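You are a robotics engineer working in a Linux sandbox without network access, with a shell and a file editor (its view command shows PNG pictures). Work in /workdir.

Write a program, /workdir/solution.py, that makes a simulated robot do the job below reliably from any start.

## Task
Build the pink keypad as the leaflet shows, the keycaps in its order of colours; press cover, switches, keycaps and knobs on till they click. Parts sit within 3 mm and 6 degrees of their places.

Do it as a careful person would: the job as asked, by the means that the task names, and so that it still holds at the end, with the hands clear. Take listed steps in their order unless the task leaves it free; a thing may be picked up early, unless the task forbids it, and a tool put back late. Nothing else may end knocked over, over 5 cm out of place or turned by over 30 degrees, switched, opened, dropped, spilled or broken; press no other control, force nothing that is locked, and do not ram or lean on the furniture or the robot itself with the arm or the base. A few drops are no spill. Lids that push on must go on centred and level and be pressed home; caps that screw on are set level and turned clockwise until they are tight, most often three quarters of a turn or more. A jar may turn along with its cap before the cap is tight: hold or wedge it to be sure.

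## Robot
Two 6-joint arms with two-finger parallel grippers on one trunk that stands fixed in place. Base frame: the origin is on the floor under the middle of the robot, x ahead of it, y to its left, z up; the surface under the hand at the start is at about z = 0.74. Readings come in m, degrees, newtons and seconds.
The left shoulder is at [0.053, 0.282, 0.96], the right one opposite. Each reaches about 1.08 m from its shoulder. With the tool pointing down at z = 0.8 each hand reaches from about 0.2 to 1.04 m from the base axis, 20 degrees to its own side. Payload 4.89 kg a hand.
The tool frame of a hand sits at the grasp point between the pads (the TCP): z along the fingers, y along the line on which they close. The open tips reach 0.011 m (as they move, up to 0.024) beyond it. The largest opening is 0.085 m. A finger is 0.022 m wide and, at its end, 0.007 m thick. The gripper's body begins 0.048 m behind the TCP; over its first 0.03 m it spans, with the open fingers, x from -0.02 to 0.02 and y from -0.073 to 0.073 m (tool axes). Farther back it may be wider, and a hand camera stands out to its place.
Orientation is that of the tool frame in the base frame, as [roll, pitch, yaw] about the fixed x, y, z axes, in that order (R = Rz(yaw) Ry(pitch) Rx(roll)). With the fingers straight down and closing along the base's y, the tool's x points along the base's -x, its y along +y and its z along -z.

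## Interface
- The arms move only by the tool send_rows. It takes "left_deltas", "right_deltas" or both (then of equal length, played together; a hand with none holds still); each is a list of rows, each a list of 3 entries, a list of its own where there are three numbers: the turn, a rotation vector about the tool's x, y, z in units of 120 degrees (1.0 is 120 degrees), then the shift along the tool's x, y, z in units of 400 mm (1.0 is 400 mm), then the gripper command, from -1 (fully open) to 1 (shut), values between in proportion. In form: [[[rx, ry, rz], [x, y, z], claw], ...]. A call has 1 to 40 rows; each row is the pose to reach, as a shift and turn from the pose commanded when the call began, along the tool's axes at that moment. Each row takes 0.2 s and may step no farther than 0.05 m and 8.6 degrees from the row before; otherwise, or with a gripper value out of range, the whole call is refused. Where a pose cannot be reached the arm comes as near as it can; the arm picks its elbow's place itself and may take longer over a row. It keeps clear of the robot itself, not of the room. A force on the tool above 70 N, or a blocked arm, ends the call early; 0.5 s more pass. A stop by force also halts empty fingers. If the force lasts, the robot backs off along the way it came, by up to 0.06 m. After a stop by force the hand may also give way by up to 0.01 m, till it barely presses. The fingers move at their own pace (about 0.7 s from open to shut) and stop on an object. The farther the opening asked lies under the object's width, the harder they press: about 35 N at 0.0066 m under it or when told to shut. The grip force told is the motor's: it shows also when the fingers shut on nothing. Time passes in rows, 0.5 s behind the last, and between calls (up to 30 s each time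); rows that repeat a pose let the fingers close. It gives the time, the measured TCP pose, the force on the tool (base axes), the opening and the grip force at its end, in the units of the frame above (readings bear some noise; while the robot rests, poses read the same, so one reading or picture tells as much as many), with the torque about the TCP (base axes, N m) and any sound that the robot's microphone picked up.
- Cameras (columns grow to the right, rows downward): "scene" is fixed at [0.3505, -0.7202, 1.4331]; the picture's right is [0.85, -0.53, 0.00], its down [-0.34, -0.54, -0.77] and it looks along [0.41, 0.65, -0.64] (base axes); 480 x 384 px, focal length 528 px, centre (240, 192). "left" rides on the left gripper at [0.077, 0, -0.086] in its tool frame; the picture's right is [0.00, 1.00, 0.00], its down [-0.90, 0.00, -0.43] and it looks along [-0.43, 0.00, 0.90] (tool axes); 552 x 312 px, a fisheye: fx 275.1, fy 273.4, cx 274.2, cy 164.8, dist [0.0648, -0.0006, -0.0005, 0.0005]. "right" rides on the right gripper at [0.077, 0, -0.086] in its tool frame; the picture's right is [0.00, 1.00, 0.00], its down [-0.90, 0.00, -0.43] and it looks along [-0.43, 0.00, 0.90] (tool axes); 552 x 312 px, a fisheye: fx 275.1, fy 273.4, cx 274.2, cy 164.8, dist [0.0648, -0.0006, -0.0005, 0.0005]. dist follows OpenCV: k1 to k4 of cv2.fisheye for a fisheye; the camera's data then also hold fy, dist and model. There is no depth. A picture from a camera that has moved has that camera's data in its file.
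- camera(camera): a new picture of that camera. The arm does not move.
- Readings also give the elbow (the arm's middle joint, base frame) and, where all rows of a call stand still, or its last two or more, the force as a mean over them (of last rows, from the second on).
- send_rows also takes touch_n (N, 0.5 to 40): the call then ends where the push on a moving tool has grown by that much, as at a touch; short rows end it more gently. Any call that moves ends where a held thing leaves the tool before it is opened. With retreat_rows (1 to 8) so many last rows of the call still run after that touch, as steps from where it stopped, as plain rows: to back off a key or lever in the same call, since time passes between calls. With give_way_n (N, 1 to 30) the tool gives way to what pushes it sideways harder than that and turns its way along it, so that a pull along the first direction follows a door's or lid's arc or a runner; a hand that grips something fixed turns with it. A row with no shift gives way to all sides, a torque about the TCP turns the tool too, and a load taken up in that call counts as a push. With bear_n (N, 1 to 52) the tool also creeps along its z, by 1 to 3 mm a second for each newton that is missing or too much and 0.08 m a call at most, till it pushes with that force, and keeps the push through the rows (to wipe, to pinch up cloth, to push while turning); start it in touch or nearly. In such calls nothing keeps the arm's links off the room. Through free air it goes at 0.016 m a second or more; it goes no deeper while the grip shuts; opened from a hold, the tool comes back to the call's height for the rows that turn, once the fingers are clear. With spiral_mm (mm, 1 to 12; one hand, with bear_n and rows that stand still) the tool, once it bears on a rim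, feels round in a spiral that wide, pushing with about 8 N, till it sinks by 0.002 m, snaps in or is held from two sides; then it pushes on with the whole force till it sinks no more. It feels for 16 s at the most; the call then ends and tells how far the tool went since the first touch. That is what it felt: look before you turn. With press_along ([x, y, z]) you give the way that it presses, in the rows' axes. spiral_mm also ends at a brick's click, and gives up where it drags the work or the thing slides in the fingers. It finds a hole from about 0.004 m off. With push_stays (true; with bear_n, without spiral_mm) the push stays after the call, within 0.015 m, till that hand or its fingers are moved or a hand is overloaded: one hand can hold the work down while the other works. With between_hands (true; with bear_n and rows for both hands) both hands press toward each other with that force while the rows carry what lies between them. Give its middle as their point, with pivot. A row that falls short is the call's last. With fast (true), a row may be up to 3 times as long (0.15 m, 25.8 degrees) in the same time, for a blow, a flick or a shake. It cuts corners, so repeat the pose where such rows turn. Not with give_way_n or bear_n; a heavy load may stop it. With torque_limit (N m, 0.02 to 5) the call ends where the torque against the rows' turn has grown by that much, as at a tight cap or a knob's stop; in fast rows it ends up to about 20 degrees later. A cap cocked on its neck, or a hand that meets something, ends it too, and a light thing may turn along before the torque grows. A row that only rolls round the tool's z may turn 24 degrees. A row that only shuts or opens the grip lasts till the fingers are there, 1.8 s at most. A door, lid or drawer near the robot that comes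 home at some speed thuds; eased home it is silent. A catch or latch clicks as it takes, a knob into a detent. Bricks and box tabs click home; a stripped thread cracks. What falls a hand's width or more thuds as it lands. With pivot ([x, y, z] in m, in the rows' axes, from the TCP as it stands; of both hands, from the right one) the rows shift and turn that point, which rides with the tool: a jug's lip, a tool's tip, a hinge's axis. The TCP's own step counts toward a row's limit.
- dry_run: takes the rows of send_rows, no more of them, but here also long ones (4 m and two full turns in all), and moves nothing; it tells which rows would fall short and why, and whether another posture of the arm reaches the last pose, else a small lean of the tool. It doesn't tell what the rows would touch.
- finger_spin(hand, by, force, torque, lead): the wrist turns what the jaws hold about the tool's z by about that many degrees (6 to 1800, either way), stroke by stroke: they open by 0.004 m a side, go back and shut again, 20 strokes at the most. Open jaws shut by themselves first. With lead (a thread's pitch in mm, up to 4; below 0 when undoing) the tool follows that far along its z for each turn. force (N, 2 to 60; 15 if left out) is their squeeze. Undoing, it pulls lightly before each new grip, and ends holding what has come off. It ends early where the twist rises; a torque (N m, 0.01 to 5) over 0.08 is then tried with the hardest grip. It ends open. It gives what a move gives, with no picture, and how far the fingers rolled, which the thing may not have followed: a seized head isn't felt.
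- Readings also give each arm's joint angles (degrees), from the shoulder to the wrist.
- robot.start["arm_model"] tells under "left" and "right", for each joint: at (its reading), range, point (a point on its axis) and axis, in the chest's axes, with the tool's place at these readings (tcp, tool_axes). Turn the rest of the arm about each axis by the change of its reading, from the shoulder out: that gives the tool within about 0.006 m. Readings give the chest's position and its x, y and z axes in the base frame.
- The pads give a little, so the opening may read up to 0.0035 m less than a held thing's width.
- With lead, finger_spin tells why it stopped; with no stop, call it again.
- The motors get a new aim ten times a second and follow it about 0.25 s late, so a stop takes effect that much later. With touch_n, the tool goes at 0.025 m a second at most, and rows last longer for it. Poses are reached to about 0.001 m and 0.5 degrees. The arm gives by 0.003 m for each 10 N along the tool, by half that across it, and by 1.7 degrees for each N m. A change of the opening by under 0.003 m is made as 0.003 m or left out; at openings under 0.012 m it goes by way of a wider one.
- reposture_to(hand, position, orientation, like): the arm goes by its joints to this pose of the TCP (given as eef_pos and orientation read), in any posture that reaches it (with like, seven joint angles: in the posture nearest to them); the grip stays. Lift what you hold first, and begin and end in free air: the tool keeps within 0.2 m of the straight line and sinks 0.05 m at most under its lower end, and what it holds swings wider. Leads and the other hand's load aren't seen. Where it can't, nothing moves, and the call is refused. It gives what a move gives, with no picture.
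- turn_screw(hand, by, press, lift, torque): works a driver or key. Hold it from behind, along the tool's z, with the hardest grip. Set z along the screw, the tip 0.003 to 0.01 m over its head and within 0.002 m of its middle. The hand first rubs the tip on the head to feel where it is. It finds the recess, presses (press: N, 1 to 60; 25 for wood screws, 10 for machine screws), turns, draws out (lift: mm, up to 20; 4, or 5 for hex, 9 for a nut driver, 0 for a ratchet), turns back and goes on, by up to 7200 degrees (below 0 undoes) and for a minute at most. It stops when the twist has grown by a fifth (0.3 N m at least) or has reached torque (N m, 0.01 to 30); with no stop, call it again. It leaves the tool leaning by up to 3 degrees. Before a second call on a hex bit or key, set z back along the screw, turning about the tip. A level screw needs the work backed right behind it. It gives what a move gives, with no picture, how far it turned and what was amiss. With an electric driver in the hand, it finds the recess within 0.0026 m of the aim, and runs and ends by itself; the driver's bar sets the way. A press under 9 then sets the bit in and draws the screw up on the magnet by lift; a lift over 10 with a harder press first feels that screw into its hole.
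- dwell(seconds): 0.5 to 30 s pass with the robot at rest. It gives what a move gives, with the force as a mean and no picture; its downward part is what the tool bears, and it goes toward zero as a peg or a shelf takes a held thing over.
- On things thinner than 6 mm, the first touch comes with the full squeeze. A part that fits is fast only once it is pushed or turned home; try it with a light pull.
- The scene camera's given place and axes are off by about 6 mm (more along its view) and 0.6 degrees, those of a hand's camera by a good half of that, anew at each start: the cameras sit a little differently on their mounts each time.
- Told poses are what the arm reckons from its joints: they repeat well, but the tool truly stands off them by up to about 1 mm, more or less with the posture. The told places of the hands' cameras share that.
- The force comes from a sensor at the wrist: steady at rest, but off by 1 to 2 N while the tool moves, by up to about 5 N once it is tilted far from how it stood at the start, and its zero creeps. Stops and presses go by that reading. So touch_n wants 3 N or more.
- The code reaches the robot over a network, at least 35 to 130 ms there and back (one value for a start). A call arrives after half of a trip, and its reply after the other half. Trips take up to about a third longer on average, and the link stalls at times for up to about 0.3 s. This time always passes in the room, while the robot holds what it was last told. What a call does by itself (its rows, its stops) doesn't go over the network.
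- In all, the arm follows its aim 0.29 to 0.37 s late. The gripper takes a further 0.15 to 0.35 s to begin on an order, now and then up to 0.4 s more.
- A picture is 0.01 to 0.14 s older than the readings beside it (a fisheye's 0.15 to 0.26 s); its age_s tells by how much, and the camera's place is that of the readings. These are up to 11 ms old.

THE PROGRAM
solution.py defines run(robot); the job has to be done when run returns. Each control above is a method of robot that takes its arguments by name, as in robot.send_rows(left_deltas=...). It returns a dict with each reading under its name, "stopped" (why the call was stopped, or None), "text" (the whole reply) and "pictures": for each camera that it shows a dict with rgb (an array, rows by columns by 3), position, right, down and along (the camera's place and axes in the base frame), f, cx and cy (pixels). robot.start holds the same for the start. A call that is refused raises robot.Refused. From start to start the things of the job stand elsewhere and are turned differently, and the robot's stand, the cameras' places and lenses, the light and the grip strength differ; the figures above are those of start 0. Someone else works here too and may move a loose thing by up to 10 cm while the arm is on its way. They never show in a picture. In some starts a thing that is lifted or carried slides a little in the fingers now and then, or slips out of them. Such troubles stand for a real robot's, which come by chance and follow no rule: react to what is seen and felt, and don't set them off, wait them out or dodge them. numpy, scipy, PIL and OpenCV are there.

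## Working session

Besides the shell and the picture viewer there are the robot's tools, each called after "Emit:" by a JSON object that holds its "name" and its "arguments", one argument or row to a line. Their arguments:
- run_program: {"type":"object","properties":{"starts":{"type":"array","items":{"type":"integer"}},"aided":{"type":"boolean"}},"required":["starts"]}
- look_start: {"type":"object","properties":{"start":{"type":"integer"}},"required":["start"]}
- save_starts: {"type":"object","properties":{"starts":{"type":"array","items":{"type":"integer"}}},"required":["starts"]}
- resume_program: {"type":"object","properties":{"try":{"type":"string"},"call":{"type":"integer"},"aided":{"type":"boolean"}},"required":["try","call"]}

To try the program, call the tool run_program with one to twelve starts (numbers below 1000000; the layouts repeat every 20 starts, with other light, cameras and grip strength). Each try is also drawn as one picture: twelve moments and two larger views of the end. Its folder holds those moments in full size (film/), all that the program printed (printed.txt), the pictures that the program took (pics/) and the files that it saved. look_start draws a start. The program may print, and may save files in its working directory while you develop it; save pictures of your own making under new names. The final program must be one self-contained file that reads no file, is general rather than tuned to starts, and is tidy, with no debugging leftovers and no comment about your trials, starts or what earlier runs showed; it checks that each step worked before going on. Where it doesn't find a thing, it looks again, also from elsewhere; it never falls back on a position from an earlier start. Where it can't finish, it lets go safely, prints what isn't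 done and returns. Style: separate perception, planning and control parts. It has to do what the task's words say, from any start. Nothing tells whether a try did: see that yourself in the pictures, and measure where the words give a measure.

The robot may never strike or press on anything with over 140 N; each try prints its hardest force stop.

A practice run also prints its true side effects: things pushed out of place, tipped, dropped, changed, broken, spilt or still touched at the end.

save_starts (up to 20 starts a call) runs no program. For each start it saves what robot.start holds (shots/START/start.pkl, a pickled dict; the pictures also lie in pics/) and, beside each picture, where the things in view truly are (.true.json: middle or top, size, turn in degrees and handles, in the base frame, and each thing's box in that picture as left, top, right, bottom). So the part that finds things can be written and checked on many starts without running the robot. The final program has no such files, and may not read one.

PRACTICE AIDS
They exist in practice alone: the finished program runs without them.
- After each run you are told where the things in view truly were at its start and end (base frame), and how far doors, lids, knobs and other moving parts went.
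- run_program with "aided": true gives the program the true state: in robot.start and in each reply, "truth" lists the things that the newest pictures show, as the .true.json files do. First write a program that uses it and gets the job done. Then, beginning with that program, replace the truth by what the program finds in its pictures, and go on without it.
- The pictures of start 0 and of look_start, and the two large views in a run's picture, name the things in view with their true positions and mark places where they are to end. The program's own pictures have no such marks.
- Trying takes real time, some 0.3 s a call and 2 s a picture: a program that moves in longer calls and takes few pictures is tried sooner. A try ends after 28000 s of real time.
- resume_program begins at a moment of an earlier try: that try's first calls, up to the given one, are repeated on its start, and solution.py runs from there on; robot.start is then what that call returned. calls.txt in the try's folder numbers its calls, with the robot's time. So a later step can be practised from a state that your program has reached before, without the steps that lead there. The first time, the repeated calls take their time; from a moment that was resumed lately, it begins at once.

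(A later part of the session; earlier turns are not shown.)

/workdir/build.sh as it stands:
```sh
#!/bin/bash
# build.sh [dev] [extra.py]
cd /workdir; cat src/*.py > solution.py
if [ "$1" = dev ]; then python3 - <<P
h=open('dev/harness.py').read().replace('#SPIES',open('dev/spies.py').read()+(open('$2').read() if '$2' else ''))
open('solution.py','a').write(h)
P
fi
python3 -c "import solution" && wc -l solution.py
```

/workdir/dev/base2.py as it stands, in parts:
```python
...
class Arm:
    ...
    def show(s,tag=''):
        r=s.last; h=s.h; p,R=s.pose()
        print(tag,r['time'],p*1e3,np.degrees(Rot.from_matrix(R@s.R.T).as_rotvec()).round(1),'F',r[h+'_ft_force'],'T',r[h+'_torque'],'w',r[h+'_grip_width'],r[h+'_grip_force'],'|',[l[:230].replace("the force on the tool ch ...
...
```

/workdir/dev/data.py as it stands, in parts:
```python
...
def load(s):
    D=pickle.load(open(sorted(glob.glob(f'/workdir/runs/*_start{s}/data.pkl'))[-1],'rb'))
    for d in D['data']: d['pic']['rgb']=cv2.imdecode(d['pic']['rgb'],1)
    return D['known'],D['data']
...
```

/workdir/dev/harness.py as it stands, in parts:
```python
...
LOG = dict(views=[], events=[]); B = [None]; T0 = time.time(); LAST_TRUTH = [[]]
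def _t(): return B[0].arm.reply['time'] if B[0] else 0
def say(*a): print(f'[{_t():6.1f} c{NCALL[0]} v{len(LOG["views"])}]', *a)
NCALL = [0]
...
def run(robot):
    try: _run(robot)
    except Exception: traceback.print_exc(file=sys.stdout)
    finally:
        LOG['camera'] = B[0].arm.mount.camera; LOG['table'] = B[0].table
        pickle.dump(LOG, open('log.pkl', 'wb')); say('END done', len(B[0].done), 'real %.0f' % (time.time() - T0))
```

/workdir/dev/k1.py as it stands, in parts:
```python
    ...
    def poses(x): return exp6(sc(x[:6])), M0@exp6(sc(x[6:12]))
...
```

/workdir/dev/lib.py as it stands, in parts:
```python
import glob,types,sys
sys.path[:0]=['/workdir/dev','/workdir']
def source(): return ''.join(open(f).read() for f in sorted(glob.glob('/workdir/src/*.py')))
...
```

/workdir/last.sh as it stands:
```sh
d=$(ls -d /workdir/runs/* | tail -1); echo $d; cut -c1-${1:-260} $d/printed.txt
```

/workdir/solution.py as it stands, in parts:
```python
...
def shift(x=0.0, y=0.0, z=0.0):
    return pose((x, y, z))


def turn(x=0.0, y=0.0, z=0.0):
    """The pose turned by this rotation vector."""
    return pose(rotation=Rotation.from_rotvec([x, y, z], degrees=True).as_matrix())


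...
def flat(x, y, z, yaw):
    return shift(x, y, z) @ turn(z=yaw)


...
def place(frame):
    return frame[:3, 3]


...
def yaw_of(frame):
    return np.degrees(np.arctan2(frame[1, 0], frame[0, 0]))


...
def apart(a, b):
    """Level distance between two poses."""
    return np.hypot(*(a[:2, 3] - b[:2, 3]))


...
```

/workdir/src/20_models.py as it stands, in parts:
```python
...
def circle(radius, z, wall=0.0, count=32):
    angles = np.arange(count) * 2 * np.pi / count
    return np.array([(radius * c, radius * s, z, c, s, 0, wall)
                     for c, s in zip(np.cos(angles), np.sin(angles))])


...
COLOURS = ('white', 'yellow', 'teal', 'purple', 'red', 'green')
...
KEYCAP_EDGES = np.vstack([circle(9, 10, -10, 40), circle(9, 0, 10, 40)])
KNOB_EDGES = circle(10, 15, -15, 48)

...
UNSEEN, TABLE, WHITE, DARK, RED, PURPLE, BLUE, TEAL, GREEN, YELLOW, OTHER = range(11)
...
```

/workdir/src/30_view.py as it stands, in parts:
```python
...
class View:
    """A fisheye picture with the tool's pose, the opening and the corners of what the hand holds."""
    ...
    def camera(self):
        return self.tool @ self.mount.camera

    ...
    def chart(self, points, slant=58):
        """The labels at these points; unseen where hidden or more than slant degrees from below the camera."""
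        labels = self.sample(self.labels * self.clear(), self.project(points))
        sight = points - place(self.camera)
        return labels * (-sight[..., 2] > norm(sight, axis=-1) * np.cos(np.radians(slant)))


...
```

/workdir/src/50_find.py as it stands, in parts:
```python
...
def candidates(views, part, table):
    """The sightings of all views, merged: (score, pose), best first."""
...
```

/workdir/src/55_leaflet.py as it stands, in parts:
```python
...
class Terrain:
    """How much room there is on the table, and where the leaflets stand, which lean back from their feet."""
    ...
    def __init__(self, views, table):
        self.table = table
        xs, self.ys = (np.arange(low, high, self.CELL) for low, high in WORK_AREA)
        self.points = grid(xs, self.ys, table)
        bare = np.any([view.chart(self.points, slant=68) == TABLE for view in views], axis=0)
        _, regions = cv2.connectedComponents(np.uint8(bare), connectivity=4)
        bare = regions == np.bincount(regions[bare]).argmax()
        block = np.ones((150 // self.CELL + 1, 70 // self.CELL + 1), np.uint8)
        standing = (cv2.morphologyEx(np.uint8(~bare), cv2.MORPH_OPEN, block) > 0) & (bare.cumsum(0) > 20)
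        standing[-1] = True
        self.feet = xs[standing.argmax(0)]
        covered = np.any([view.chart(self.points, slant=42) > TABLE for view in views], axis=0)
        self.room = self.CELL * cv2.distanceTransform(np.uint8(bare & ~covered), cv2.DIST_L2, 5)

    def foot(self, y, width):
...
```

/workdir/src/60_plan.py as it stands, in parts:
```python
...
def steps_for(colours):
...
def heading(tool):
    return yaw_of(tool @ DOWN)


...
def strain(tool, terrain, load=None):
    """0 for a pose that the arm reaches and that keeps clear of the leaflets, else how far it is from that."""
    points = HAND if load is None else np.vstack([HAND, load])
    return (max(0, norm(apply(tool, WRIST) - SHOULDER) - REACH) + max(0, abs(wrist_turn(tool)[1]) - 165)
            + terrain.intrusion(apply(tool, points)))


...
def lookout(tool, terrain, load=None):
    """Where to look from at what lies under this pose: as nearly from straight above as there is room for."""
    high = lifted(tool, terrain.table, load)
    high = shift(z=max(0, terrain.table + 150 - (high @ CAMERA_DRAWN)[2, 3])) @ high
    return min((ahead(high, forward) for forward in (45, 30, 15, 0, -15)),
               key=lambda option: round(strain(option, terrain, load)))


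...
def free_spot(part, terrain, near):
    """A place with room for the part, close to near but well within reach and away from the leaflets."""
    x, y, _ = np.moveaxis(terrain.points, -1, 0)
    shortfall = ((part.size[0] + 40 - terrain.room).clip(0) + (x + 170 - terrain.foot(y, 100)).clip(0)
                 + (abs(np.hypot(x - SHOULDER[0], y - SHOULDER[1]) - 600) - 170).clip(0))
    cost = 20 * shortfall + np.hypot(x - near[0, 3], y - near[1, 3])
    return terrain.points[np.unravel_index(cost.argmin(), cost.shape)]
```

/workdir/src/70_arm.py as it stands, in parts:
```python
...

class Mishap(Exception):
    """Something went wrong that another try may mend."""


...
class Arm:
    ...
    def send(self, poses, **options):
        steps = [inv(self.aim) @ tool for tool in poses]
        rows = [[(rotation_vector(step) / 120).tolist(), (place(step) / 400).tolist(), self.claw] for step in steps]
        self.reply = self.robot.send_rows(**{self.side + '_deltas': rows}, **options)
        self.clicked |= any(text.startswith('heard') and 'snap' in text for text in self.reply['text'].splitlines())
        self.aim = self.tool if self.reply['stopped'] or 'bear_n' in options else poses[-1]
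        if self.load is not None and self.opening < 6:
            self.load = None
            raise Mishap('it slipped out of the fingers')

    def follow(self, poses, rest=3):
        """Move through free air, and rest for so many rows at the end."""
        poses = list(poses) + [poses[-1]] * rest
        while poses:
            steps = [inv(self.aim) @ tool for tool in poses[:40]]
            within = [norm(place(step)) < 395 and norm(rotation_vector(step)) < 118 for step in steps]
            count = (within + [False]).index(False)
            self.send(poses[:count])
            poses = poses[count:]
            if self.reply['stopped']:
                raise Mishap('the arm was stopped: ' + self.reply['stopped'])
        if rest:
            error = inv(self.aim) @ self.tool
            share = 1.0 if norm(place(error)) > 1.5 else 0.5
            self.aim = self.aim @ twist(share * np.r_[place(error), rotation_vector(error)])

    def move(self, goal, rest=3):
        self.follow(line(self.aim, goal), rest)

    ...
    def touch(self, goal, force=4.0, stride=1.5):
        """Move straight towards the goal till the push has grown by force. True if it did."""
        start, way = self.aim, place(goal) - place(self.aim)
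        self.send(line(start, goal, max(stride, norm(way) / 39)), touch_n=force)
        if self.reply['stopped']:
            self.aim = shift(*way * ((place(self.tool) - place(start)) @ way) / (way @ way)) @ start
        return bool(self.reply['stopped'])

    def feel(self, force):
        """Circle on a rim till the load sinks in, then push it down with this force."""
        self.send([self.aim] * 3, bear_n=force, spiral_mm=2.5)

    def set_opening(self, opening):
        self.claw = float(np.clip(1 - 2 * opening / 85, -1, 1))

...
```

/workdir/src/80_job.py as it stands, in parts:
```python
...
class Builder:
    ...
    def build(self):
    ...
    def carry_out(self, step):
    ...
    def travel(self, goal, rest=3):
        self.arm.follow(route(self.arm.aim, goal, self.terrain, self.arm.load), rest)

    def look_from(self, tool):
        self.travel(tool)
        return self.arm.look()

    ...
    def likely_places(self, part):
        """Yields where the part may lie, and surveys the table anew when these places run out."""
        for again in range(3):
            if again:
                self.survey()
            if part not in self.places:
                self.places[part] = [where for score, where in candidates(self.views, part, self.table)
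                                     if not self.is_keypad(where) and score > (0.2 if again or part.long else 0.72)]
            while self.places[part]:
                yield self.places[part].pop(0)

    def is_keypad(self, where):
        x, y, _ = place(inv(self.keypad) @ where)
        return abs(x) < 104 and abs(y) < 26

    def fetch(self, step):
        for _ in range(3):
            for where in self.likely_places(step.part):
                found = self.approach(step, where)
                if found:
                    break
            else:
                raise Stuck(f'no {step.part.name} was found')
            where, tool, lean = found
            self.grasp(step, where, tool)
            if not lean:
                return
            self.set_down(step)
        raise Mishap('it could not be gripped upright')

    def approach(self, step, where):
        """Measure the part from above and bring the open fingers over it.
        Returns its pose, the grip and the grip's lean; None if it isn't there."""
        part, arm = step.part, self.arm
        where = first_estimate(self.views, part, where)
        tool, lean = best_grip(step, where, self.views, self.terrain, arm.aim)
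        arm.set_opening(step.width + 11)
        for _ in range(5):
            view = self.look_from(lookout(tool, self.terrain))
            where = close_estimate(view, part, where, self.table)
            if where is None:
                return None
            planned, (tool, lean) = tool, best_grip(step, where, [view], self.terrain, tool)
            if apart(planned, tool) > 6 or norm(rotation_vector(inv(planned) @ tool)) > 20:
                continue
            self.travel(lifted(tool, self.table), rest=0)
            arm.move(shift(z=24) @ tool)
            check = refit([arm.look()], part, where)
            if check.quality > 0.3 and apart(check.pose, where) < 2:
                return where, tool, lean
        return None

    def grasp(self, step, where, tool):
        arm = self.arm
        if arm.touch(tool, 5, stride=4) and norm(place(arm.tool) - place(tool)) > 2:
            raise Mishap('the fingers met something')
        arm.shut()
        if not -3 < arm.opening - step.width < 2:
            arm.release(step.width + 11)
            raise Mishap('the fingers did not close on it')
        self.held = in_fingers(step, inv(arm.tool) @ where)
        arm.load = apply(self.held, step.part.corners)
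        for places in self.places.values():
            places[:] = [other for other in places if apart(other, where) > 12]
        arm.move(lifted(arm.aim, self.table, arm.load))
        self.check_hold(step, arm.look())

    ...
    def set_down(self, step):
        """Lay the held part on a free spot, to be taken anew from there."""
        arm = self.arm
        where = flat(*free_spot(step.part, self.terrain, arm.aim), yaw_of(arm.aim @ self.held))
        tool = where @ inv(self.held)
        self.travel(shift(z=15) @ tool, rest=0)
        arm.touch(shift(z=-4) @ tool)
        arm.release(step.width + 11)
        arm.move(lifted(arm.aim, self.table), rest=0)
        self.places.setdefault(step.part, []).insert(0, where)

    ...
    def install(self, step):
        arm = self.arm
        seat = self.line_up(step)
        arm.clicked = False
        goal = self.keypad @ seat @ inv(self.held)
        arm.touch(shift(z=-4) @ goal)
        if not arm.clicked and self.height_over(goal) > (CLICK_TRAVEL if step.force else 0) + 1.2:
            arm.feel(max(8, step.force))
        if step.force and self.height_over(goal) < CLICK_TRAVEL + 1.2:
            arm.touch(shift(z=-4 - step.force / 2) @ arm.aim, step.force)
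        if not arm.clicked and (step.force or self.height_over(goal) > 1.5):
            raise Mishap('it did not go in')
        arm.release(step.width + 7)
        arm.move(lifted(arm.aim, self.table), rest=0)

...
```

```bash
cd /workdir && cat > dev/ed.py <<'E'
def sub(name,*pairs):
    import glob
    p=glob.glob(f'/workdir/src/{name}*')[0] if name[0].isdigit() else name
    s=open(p).read()
    for a,b in zip(pairs[::2],pairs[1::2]):
        assert s.count(a)==1,(name,s.count(a),a)
        s=s.replace(a,b)
    open(p,'w').write(s)
def between(name,a,b,new):
    import glob
    p=glob.glob(f'/workdir/src/{name}*')[0]; s=open(p).read()
    i=s.index(a); j=s.index(b,i) if b else len(s)
    open(p,'w').write(s[:i]+new+s[j:])
E
cd dev && python3 - <<'E'
from ed import *
sub('20',"KNOB_EDGES = circle(10, 15, -15, 48)","KNOB_EDGES = circle(9.4, 15, count=40)")
sub('55',"""        covered = np.any([view.chart(self.points, slant=42) > TABLE for view in views], axis=0)
        self.room = self.CELL * cv2.distanceTransform(np.uint8(bare & ~covered), cv2.DIST_L2, 5)
""","""        self.free = bare
        for view in views:
            self.note(view)

    def note(self, view):
        self.free &= view.chart(self.points, slant=42) <= TABLE

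    @property
    def room(self):
        return self.CELL * cv2.distanceTransform(np.uint8(self.free), cv2.DIST_L2, 5)
""")
sub('70',"""        self.aim = self.tool if self.reply['stopped'] or 'bear_n' in options else poses[-1]""",
"""        self.aim = self.tool if self.reply['stopped'] else poses[-1]""",
"""        if rest:
            error = inv(self.aim) @ self.tool
            share = 1.0 if norm(place(error)) > 1.5 else 0.5
""","""        error = inv(self.aim) @ self.tool
        if norm(place(error)) > 12:
            raise Mishap('the arm fell short')
        if rest:
            share = 1.0 if norm(place(error)) > 1.5 else 0.5
""")
between('70',"    def feel(","    def set_opening",'''    def feel(self):
        """Circle on a rim till the load sinks in, then ease off."""
        self.send([self.aim] * 3, bear_n=8, spiral_mm=2.5)
        self.aim = shift(*-GIVE * np.array(self.reply[self.side + '_ft_force'])) @ self.tool
        self.send([self.tool] * 2)

''')
sub('70',"class Mishap(","""GIVE = 0.5                      # mm by which the arm yields for each newton


class Mishap(""")
sub('80',"arm.feel(max(8, step.force))","arm.feel()",
"""                self.places[part] = [where for score, where in candidates(self.views, part, self.table)
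                                     if not self.is_keypad(where) and score > (0.2 if again or part.long else 0.72)]""",
"""                weakest = 0.25 if part.long else 0.5 if again else 0.72
                self.places[part] = [where for score, where in candidates(self.views, part, self.table)
                                     if score > weakest and not self.is_keypad(where)]""",
"return abs(x) < 104 and abs(y) < 26","return abs(x) < 110 and abs(y) < 32",
"""        for _ in range(5):
            view = self.look_from(lookout(tool, self.terrain))""","""        for _ in range(5):
            if max(strain(tool, self.terrain), strain(lookout(tool, self.terrain), self.terrain)) > 6:
                return None
            view = self.look_from(lookout(tool, self.terrain))""",
"self.grasp(step, where, tool)","self.grasp(step, where, tool, 2.0 if lean else 1.0)",
"def grasp(self, step, where, tool):","def grasp(self, step, where, tool, leeway):",
"if not -3 < arm.opening - step.width < 2:","if abs(arm.opening - step.width) > leeway:",
"""        where = flat(*free_spot(step.part, self.terrain, arm.aim), yaw_of(arm.aim @ self.held))
        tool = where @ inv(self.held)
        self.travel(shift(z=15) @ tool, rest=0)
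""","""        where = None
        for _ in range(4):
            seen, where = where, flat(*free_spot(step.part, self.terrain, arm.aim if where is None else where),
                                      yaw_of(arm.aim @ self.held))
            tool = where @ inv(self.held)
            if seen is not None and apart(seen, where) < 20:
                break
            self.terrain.note(self.look_from(lookout(tool, self.terrain, arm.load)))
        self.travel(shift(z=15) @ tool, rest=0)
""")
E
cd ..; cat > dev/resume_t.py <<'E'
def _build(self):
    L = pickle.load(open('/workdir/runs/RUN/log.pkl', 'rb')); arm = self.arm
    arm.mount.camera, arm.mount.doubt = L['camera'], 2
    self.table = L['table']; arm.set_opening(arm.opening)
    def mk(e):
        return View({**e['pic'], 'rgb': cv2.imdecode(e['pic']['rgb'], 1)}, e['tool'], e['opening'], arm.mount, e['load'])
    past = [e for e in L['views'] if e['time'] <= arm.reply['time'] + .2]
    self.views = [mk(e) for e in past if 'survey' in e['tag']][-9:]; self.surveys = 1
    self.terrain = Terrain(self.views, self.table)
    self.keypad = [e for e in L['views'] if e['time'] > arm.reply['time']][0]['keypad']
    self.steps = steps_for(COLOURS); self.done = self.steps[:FIRST]
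    for step in self.steps[FIRST:LAST]: self.carry_out(step)
Builder.build = _build
E
cat > resume.sh <<'E'
# resume.sh RUN FIRST LAST [extra]
cd /workdir; sed "s/RUN/$1/; s/FIRST/$2/g; s/LAST/$3/g" dev/resume_t.py > dev/resume.py; [ -n "$4" ] && cat $4 >> dev/resume.py; ./build.sh dev dev/resume.py
E
cat > show.sh <<'E'
# show.sh run-glob [grep pattern]
for d in /workdir/runs/$1*; do echo "## $(basename $d)"; grep -E "${2:-.}" $d/printed.txt | cut -c1-${W:-170}; done
E
chmod +x *.sh; sed -i "s/pickle.dump(LOG, open('log.pkl', 'wb')); say('END done', len(B\[0\].done), 'real %.0f' % (time.time() - T0))/pickle.dump(LOG, open('log.pkl', 'wb')); say('END done', len(B[0].done), 'real %.0f' % (time.time() - T0))/" dev/harness.py
python3 - <<'E'
import sys; sys.path.insert(0,'/workdir/dev')
from ed import *
sub('/workdir/dev/harness.py',"def say(*a): print(f'[{_t():6.1f} c{NCALL[0]} v{len(LOG[\"views\"])}]', *a)",
"""OUT = open('trace.txt', 'w'); _print = print
def say(*a): _print(f'[{_t():.0f} c{NCALL[0]} v{len(LOG["views"])-1}]', *a, file=OUT, flush=True)
def print(*a): say('!!', *a); _print(*a)""",
"except Exception: traceback.print_exc(file=sys.stdout)","except Exception: print(traceback.format_exc())",
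"say('END done'","print('END done'")
E
sed -i 's/printed.txt/trace.txt/' show.sh; ./resume.sh 015_start20 9 17
```

```text
1322 solution.py
```

Emit:
{"name": "resume_program", "arguments": {
  "try": "015_start20",
  "call": 250,
  "aided": true
}}

```text
start 20: the program ran to its end; ended at 645 s after 169 calls; force stops 0; side effects: none; picture: runs/016_start20/film.png
truly, at the start (base frame, m): keypad case middle [0.704, -0.101, 0.75], turned -88.0 degrees; keypad battery middle [0.728, -0.279, 0.745], turned -3.0 degrees; keypad board middle [0.531, 0.033, 0.75], turned -145.0 degrees; keypad cover middle [0.62, -0.1, 0.746], turned -90.0 degrees; key switch middle [0.655, 0.107, 0.748], turned 141.0 degrees; white keycap middle [0.505, -0.113, 0.745], turned 86.0 degrees; key switch middle [0.706, 0.045, 0.748], turned 89.0 degrees; yellow keycap middle [0.547, -0.111, 0.745], turned 161.0 degrees; key switch middle [0.672, 0.063, 0.748], turned -24.0 degrees; teal keycap middle [0.931, -0.373, 0.745], turned -1.0 degrees; key switch middle [0.829, 0.213, 0.748], turned -95.0 degrees; purple keycap middle [0.682, -0.336, 0.745], turned 155.0 degrees; key switch middle [0.768, -0.027, 0.748], turned -71.0 degrees; red keycap middle [0.555, -0.066, 0.745], turned 157.0 degrees; key switch middle [0.752, 0.071, 0.748], turned -104.0 degrees; green keycap middle [0.779, -0.212, 0.745], turned 73.0 degrees
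truly, at the end (base frame, m): keypad case middle [0.703, -0.102, 0.75], turned -88.0 degrees; keypad battery middle [0.706, -0.102, 0.75], turned -88.0 degrees; keypad board middle [0.705, -0.103, 0.766], turned -88.0 degrees; keypad cover middle [0.705, -0.102, 0.758], turned 92.0 degrees; key switch middle [0.704, -0.047, 0.766], turned 2.0 degrees; white keycap middle [0.65, -0.255, 0.745], turned -85.0 degrees; key switch middle [0.706, -0.113, 0.766], turned -88.0 degrees; yellow keycap middle [0.547, -0.111, 0.745], turned 161.0 degrees; key switch middle [0.705, -0.091, 0.766], turned 2.0 degrees; teal keycap middle [0.931, -0.373, 0.745], turned -1.0 degrees; key switch middle [0.706, -0.135, 0.766], turned -88.0 degrees; purple keycap middle [0.682, -0.336, 0.745], turned 155.0 degrees; key switch middle [0.704, -0.069, 0.766], turned -88.0 degrees; red keycap middle [0.555, -0.066, 0.745], turned 157.0 degrees; key switch middle [0.707, -0.157, 0.766], turned -88.0 degrees; green keycap middle [0.779, -0.212, 0.745], turned 73.0 degrees
white keycap: it did not go in
white keycap: it did not go in
white keycap: it did not go in
white keycap: it did not go in
white keycap: it did not go in
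white keycap: it did not go in
Stopped because the white keycap would not go in. Not done: white keycap, yellow keycap, teal keycap, purple keycap, red keycap, green keycap, knob, knob.
END done 9 real 347
```

```bash
cd /workdir && ./show.sh 016 "close_est|in_fing|settle|touch foot|heard|!!|spiral|touch_n': (4|15)" | head -70; cat dev/e7.py dev/e8.py; cut -c1-220 runs/008_start0/printed.txt | tail -16
```

```text
## 016_start20
[404 c2 v0] close_estimate white keycap NONE at [ 772.24 -115.12  741.82]
[407 c4 v1] close_estimate white keycap NONE at [ 545.74 -227.44  742.54]
[410 c6 v2] close_estimate white keycap [ 505.13 -113.11  739.93] yaw 0.0 tilt 0.0 moved 0.8 true d[-0.13  0.11] foot 0.74 tilt 0
[417 c11 v3] in_fingers [-0.11 -0.07 26.87] w 18.1
[434 c22 v6] settle [-0.2   0.09  0.3   0.1  -0.3   0.01]
[437 c23 v6]    send {'touch_n': 4.0} z 797.0 err [ 0.1  0.2 -3.5] F [-1.0, 0.2, 0.9] w 18.1 stop
[437 c23 v6] touch foot -0.50 over seat
[439 c24 v6]    send {'touch_n': 15} z 797.0 err [ -0.    -0.02 -11.5 ] F [-1.0, -0.1, 1.3] w 18.1 stop
[439 c24 v6] touch foot -0.50 over seat
[439 c24 v6] !! white keycap: it did not go in
[447 c29 v7]    send {'touch_n': 4.0} z 767.2 err [ 0.39 -0.09 -3.69] F [-0.7, 0.7, 0.2] w 18.1 stop
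[447 c29 v7] touch foot -30.30 over seat
[452 c33 v8] close_estimate white keycap [ 651.91 -255.29  739.35] yaw -0.0 tilt 0.0 moved 10.6 true d[0.09 0.29] foot 0.74 tilt 0
[454 c35 v9] close_estimate white keycap [ 651.98 -255.51  740.12] yaw 0.0 tilt 0.0 moved 0.2 true d[0.02 0.51] foot 0.74 tilt 0
[461 c40 v10] in_fingers [ 0.1   0.23 26.58] w 18.1
[473 c50 v13] settle [ 0.02  0.17 -0.01  0.3  -0.2  -0.08]
[476 c51 v13]    send {'touch_n': 4.0} z 797.0 err [-0.09  0.27 -3.91] F [-0.8, 0.3, 0.5] w 18.1 stop
[476 c51 v13] touch foot -0.09 over seat
[478 c52 v13]    send {'touch_n': 15} z 797.0 err [ -0.24   0.21 -11.5 ] F [-0.6, 0.2, 0.7] w 18.1 stop
[478 c52 v13] touch foot -0.09 over seat
[478 c52 v13] !! white keycap: it did not go in
[486 c57 v14]    send {'touch_n': 4.0} z 766.5 err [-0.1   0.1  -3.29] F [-0.2, -0.2, 0.0] w 18.1 stop
[486 c57 v14] touch foot -30.59 over seat
[491 c61 v15] close_estimate white keycap [ 648.7  -254.82  739.28] yaw -0.0 tilt 0.0 moved 10.1 true d[ 0.3  -0.18] foot 0.74 tilt 0
[493 c63 v16] close_estimate white keycap [ 648.87 -255.22  740.15] yaw 0.0 tilt 0.0 moved 0.4 true d[0.13 0.22] foot 0.74 tilt 0
[500 c68 v17] in_fingers [ 0.18  0.15 26.55] w 18.1
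[509 c76 v20] settle [ 0.13 -0.06  0.12 -0.   -0.2   0.01]
[512 c77 v20]    send {'touch_n': 4.0} z 796.7 err [ 0.16 -0.16 -3.48] F [-0.3, 0.3, 0.4] w 18.1 stop
[512 c77 v20] touch foot -0.52 over seat
[514 c78 v20]    send {'touch_n': 15} z 796.7 err [  0.16  -0.26 -11.5 ] F [-0.5, 0.3, 0.4] w 18.1 stop
[514 c78 v20] touch foot -0.52 over seat
[514 c78 v20] !! white keycap: it did not go in
[522 c83 v21]    send {'touch_n': 4.0} z 766.7 err [ 0.24 -0.2  -3.52] F [-0.8, 0.4, -0.2] w 18.1 stop
[522 c83 v21] touch foot -30.52 over seat
[527 c87 v22] close_estimate white keycap [ 649.97 -254.71  739.26] yaw 0.0 tilt 0.0 moved 11.2 true d[ 0.03 -0.29] foot 0.74 tilt 0
[529 c89 v23] close_estimate white keycap [ 650.13 -254.93  739.9 ] yaw 0.0 tilt 0.0 moved 0.3 true d[-0.13 -0.07] foot 0.74 tilt 0
[536 c94 v24] in_fingers [-0.23  0.01 26.9 ] w 18.1
[549 c104 v27] settle [-0.3   0.    0.05 -0.2   0.1  -0.08]
[552 c105 v27]    send {'touch_n': 4.0} z 796.8 err [-0.11  0.11 -3.35] F [-0.7, 0.6, 0.9] w 18.1 stop
[552 c105 v27] touch foot -0.65 over seat
[554 c106 v27]    send {'touch_n': 15} z 796.8 err [ -0.17   0.03 -11.5 ] F [-0.7, 0.9, 0.9] w 18.1 stop
[554 c106 v27] touch foot -0.65 over seat
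[554 c106 v27] !! white keycap: it did not go in
[562 c111 v28]    send {'touch_n': 4.0} z 766.8 err [-0.2   0.7  -3.27] F [-1.1, 0.8, 0.3] w 18.1 stop
[562 c111 v28] touch foot -30.65 over seat
[567 c115 v29] close_estimate white keycap [ 648.57 -254.51  739.4 ] yaw 0.0 tilt 0.0 moved 10.9 true d[0.43 0.51] foot 0.74 tilt 0
[569 c117 v30] close_estimate white keycap [ 648.73 -255.    740.16] yaw 0.0 tilt 0.0 moved 0.5 true d[0.27 1.  ] foot 0.74 tilt 0
[576 c122 v31] in_fingers [-0.1   0.07 27.04] w 18.1
[591 c133 v34] settle [-0.06  0.11  0.03  0.1  -0.   -0.27]
[593 c134 v34]    send {'touch_n': 4.0} z 797.3 err [-0.15 -0.19 -3.57] F [-0.2, 0.0, 0.8] w 18.1 stop
[593 c134 v34] touch foot -0.43 over seat
[595 c135 v34]    send {'touch_n': 15} z 797.3 err [ -0.15  -0.21 -11.5 ] F [-0.4, 0.1, 1.2] w 18.1 stop
[595 c135 v34] touch foot -0.43 over seat
[595 c135 v34] !! white keycap: it did not go in
[603 c140 v35]    send {'touch_n': 4.0} z 767.3 err [-0.41  0.29 -3.63] F [-0.3, 0.1, 0.5] w 18.1 stop
[603 c140 v35] touch foot -30.43 over seat
[609 c144 v36] close_estimate white keycap [ 649.82 -254.13  739.4 ] yaw 0.0 tilt 0.0 moved 11.8 true d[0.18 0.13] foot 0.74 tilt 0
[611 c146 v37] close_estimate white keycap [ 650.01 -254.58  740.12] yaw 0.0 tilt 0.0 moved 0.5 true d[-0.01  0.58] foot 0.74 tilt 0
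[618 c151 v38] in_fingers [-0.13  0.1  26.58] w 18.1
[627 c159 v41] settle [ 0.16 -0.11  0.23  0.1  -0.1   0.  ]
[630 c160 v41]    send {'touch_n': 4.0} z 797.0 err [ 0.35 -0.2  -3.87] F [0.1, 0.5, 0.7] w 18.1 stop
[630 c160 v41] touch foot -0.13 over seat
[632 c161 v41]    send {'touch_n': 15} z 797.0 err [  0.19  -0.3  -11.5 ] F [-0.4, 0.5, 1.2] w 18.1 stop
[632 c161 v41] touch foot -0.13 over seat
[632 c161 v41] !! white keycap: it did not go in
[640 c166 v42]    send {'touch_n': 4.0} z 767.0 err [ 0.17 -0.09 -3.79] F [0.0, 0.6, 0.5] w 18.1 stop
[640 c166 v42] touch foot -30.13 over seat
[643 c168 v42] !! Stopped because the white keycap would not go in. Not done: white keycap, yellow keycap, teal keycap, purple keycap, red keycap, green keycap, knob, kno
[645 c169 v42] !! END done 9 real 347
def push(A,n,tag,step=1.5):
    for k in range(n):
        A.go(d=(0,0,-step),tag=tag)
        if 'snap' in A.last['text']: break
def run(robot):
    A=Arm(robot,'right'); A.grip=1; A.R=down(CY+180)
    try:
        push(A,12,'cap')
        A.go(d=(0,0,-2),tag='more')
        A.go(A.pose()[0]); A.go(w=.028,hold=3,tag='open'); A.go(d=(0,0,40)); A.snap(); truth(A.last,['white','switch'])
        A.go((.79,-.11,.83),down(0)); A.snap('knob'); truth(A.last,['knob'])
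        K=[t for t in A.last['truth'] if 'knob' in t['name']][0]['centre']
        pick(A,at(K,0),CY+180,.02,.7445,tag='knob')
        A.go(at(CASE,CY,-83)+Z(.83),down(CY+180)); settle(A,at(CASE,CY,-83)+Z(.7445+.036+tip(.02)+.003),down(CY+180)); A.snap('knob over')
        A.go(d=(0,0,-16),touch_n=4,step=.002,tag='knob down'); A.snap('down')
        push(A,12,'knob')
        A.go(d=(0,0,-2),tag='more')
        A.go(A.pose()[0]); A.go(w=.03,hold=3,tag='open'); A.go(d=(0,0,40)); A.snap(); truth(A.last,['knob'])
    finally:
        A.save()
def run(robot):
    A=Arm(robot,'right'); A.grip=1; A.R=down(CY+180)
    c=at(CASE,CY,-55)+Z(.7456+.0228+tip(.0156)+.003)
    try:
        for dx,dy,da in [(0,0,0),(.7,0,0),(-.7,0,0),(0,.7,0),(0,-.7,0),(1.3,0,0),(-1.3,0,0),(0,1.3,0),(0,-1.3,0),(2,0,0),(-2,0,0),(0,2,0),(0,-2,0),(0,0,3),(0,0,-3),(0,0,6),(0,0,-6)]:
            p=c+np.array([dx,dy,0])*mm
            A.go(p+Z(.012),down(CY+180+da)); A.go(p); e=(A.pose()[0]-c)/mm
            A.go(d=(0,0,-9),touch_n=4,step=.002); q=A.pose()[0]
            print((dx,dy,da),e[:2],'->',((q-c)/mm)[:2],round(q[2]*1e3,1),A.last['right_ft_force'],'snap' in A.last['text'])
            A.go(d=(0,0,10))
    finally:
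        A.save()
sw 131.7 [705.4 -46.6 787.9] [ 0.1 -0.2 -0.2] F [-1.5, -2.6, 10.3] T [-0.09, -0.06, 0.01] w 0.0144 34.5 | []
sw 132.6 [705.4 -46.6 787.9] [ 0.1 -0.2 -0.2] F [-2.1, -3.0, 12.6] T [-0.09, -0.08, 0.01] w 0.0144 34.7 | []
sw 133.5 [705.4 -46.6 787.9] [ 0.1 -0.2 -0.2] F [-3.3, -3.3, 16.5] T [-0.13, -0.05, 0.01] w 0.0144 35.1 | []
sw 134.4 [705.4 -46.6 787.9] [ 0.1 -0.2 -0.2] F [-3.9, -3.9, 18.5] T [-0.09, -0.03, 0.01] w 0.0144 35.1 | []
sw 135.4 [705.4 -46.5 787.9] [ 0.1 -0.2 -0.2] F [-4.8, -4.5, 23.0] T [-0.11, 0.03, 0.01] w 0.0144 34.9 | []
sw 136.4 [705.5 -46.5 787.9] [ 0.1 -0.2 -0.2] F [-5.4, -4.8, 24.4] T [-0.11, 0.05, 0.01] w 0.0144 35.0 | []
sw 137.3 [705.5 -46.5 787.9] [ 0.1 -0.3 -0.2] F [-6.6, -5.6, 29.1] T [-0.09, 0.07, 0.01] w 0.0144 34.7 | []
open 140.1 [705.6 -46.5 788. ] [ 0.2  0.  -0.2] F [-1.0, -0.1, 0.0] T [0.01, -0.15, 0.01] w 0.0264 0.1 | []
   truth [('keypad cover', [0.707, -0.101, 0.758], -88.0, 0, [0.752, 0.763]), ('key switch', [0.705, -0.046, 0.766], -88.0, 0, [0.758, 0.774]), ('key switch', [0.706, 0.045, 0.748], 89.0, 0, [0.74, 0.755]), ('key switch'
   settled 2 [-0.2   0.15  0.22]
cap lifted 151.3 [ 505.4 -113.2  806.7] [0.  0.1 0. ] F [-0.3, -0.2, -0.1] T [0.02, -0.06, 0.0] w 0.0181 34.2 | []
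   settled 4 [ 0.63 -0.3  -0.08]
cap down 161.9 [705.4 -45.7 797.9] [ 0.  -0.1  0. ] F [0.0, -0.5, 1.1] T [0.1, 0.0, 0.0] w 0.0181 34.9 | ["stopped in row 5 (right hand): touch's line, as far along as the tool got"]
spiral 179.5 [705.2 -46.5 797.8] [ 0.2 -0.6 -1. ] F [3.6, 1.1, 6.4] T [0.1, -0.19, 0.0] w 0.0181 34.9 | ['the right tool went since the first touch: [-0.0004, -0.0008, 0.0002]']
open 182.0 [705.3 -46.3 798. ] [ 0.2 -0.6 -1. ] F [-0.4, -0.9, -0.6] T [0.14, -0.05, 0.0] w 0.0276 0.1 | []
   truth [('white keycap', [0.706, -0.047, 0.776], 178.0, 0, [0.771, 0.781])]
```

```bash
cd /workdir && cat > dev/x1.py <<'E'
def _exp(self):
    L = pickle.load(open('/workdir/runs/016_start20/log.pkl', 'rb')); arm = self.arm
    arm.claw = 1.0; self.keypad = L['views'][7]['keypad']; h = arm.tool; print(place(h), heading(h))
    for k, yaw in [(0,0),(0,6),(0,-6),(0,14),(0,-14),(0,24),(0,-24),(0,-90),(0,-180),(1,0),(2,0),(1,-90)]:
        d = self.keypad[:3, 0] * 22 * k
        t = shift(*d) @ h @ turn(z=-yaw)
        arm.move(shift(z=8) @ t); arm.move(t); arm.touch(shift(z=-15) @ t)
        T = [x for x in arm.robot.camera(camera='right')['truth'] if 'white' in x['name']]
        print(k, yaw, place(arm.tool), arm.clicked, [(x['centre'], x['yaw']) for x in T])
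        if arm.clicked: break
        arm.move(t)
Builder.build = _exp
Builder.finish = lambda s: None
E
./build.sh dev dev/x1.py
```

```text
1322 solution.py
```

Emit:
{"name": "resume_program", "arguments": {
  "try": "016_start20",
  "call": 22,
  "aided": true
}}

```text
start 20: the program ran to its end; ended at 141 s after 61 calls; force stops 0; side effects: none; picture: runs/017_start20/film.png
truly, at the start (base frame, m): keypad case middle [0.704, -0.101, 0.75], turned -88.0 degrees; keypad battery middle [0.728, -0.279, 0.745], turned -3.0 degrees; keypad board middle [0.531, 0.033, 0.75], turned -145.0 degrees; keypad cover middle [0.62, -0.1, 0.746], turned -90.0 degrees; key switch middle [0.655, 0.107, 0.748], turned 141.0 degrees; white keycap middle [0.505, -0.113, 0.745], turned 86.0 degrees; key switch middle [0.706, 0.045, 0.748], turned 89.0 degrees; yellow keycap middle [0.547, -0.111, 0.745], turned 161.0 degrees; key switch middle [0.672, 0.063, 0.748], turned -24.0 degrees; teal keycap middle [0.931, -0.373, 0.745], turned -1.0 degrees; key switch middle [0.829, 0.213, 0.748], turned -95.0 degrees; purple keycap middle [0.682, -0.336, 0.745], turned 155.0 degrees; key switch middle [0.768, -0.027, 0.748], turned -71.0 degrees; red keycap middle [0.555, -0.066, 0.745], turned 157.0 degrees; key switch middle [0.752, 0.071, 0.748], turned -104.0 degrees; green keycap middle [0.779, -0.212, 0.745], turned 73.0 degrees
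truly, at the end (base frame, m): keypad case middle [0.704, -0.101, 0.75], turned -88.0 degrees; keypad battery middle [0.728, -0.279, 0.745], turned -3.0 degrees; keypad board middle [0.531, 0.033, 0.75], turned -145.0 degrees; keypad cover middle [0.62, -0.1, 0.746], turned -90.0 degrees; key switch middle [0.655, 0.107, 0.748], turned 141.0 degrees; white keycap middle [0.505, -0.113, 0.745], turned 86.0 degrees; key switch middle [0.706, 0.045, 0.748], turned 89.0 degrees; yellow keycap middle [0.547, -0.111, 0.745], turned 161.0 degrees; key switch middle [0.672, 0.063, 0.748], turned -24.0 degrees; teal keycap middle [0.931, -0.373, 0.745], turned -1.0 degrees; key switch middle [0.829, 0.213, 0.748], turned -95.0 degrees; purple keycap middle [0.682, -0.336, 0.745], turned 155.0 degrees; key switch middle [0.768, -0.027, 0.748], turned -71.0 degrees; red keycap middle [0.555, -0.066, 0.745], turned 157.0 degrees; key switch middle [0.752, 0.071, 0.748], turned -104.0 degrees; green keycap middle [0.779, -0.212, 0.745], turned 73.0 degrees
[623.4 -59.  849.8] 80.3
0 0 [623.5 -59.1 834.8] False [([0.505, -0.113, 0.745], 86.0)]
0 6 [623.7 -58.8 834.4] False [([0.505, -0.113, 0.745], 86.0)]
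0 -6 [623.3 -58.9 834.6] False [([0.505, -0.113, 0.745], 86.0)]
0 14 [623.4 -58.8 834.4] False [([0.505, -0.113, 0.745], 86.0)]
0 -14 [623.9 -58.7 835. ] False [([0.505, -0.113, 0.745], 86.0)]
0 24 [623.3 -59.  835. ] False [([0.505, -0.113, 0.745], 86.0)]
0 -24 [623.5 -58.9 834.8] False [([0.505, -0.113, 0.745], 86.0)]
0 -90 [623.  -59.2 835.1] False [([0.505, -0.113, 0.745], 86.0)]
0 -180 [623.1 -59.4 834.6] False [([0.505, -0.113, 0.745], 86.0)]
1 0 [624.2 -80.7 834.7] False [([0.505, -0.113, 0.745], 86.0)]
2 0 [ 625.  -102.8  834.5] False [([0.505, -0.113, 0.745], 86.0)]
1 -90 [624.4 -81.  834.7] False [([0.505, -0.113, 0.745], 86.0)]
END done 0 real 57
```

```bash
cd /workdir; ls; wc -l src/*.py; cat dev/x1.py; cat build.sh resume.sh show.sh
```

```text
build.sh
dev
last.sh
montage.py
pics
resume.sh
runs
shots
shots.sh
show.sh
solution.py
src
start0
trace.txt
v.py
viz
   19 src/00_head.py
   59 src/10_geometry.py
  125 src/20_models.py
  109 src/30_view.py
  105 src/40_fit.py
  159 src/50_find.py
   89 src/55_leaflet.py
  197 src/60_plan.py
  102 src/70_arm.py
  269 src/80_job.py
 1233 total
def _exp(self):
    L = pickle.load(open('/workdir/runs/016_start20/log.pkl', 'rb')); arm = self.arm
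    arm.claw = 1.0; self.keypad = L['views'][7]['keypad']; h = arm.tool; print(place(h), heading(h))
    for k, yaw in [(0,0),(0,6),(0,-6),(0,14),(0,-14),(0,24),(0,-24),(0,-90),(0,-180),(1,0),(2,0),(1,-90)]:
        d = self.keypad[:3, 0] * 22 * k
        t = shift(*d) @ h @ turn(z=-yaw)
        arm.move(shift(z=8) @ t); arm.move(t); arm.touch(shift(z=-15) @ t)
        T = [x for x in arm.robot.camera(camera='right')['truth'] if 'white' in x['name']]
        print(k, yaw, place(arm.tool), arm.clicked, [(x['centre'], x['yaw']) for x in T])
        if arm.clicked: break
        arm.move(t)
Builder.build = _exp
Builder.finish = lambda s: None
#!/bin/bash
# build.sh [dev] [extra.py]
cd /workdir; cat src/*.py > solution.py
if [ "$1" = dev ]; then python3 - <<P
h=open('dev/harness.py').read().replace('#SPIES',open('dev/spies.py').read()+(open('$2').read() if '$2' else ''))
open('solution.py','a').write(h)
P
fi
python3 -c "import solution" && wc -l solution.py
# resume.sh RUN FIRST LAST [extra]
cd /workdir; sed "s/RUN/$1/; s/FIRST/$2/g; s/LAST/$3/g" dev/resume_t.py > dev/resume.py; [ -n "$4" ] && cat $4 >> dev/resume.py; ./build.sh dev dev/resume.py
# show.sh run-glob [grep pattern]
for d in /workdir/runs/$1*; do echo "## $(basename $d)"; grep -E "${2:-.}" $d/trace.txt | cut -c1-${W:-170}; done
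```

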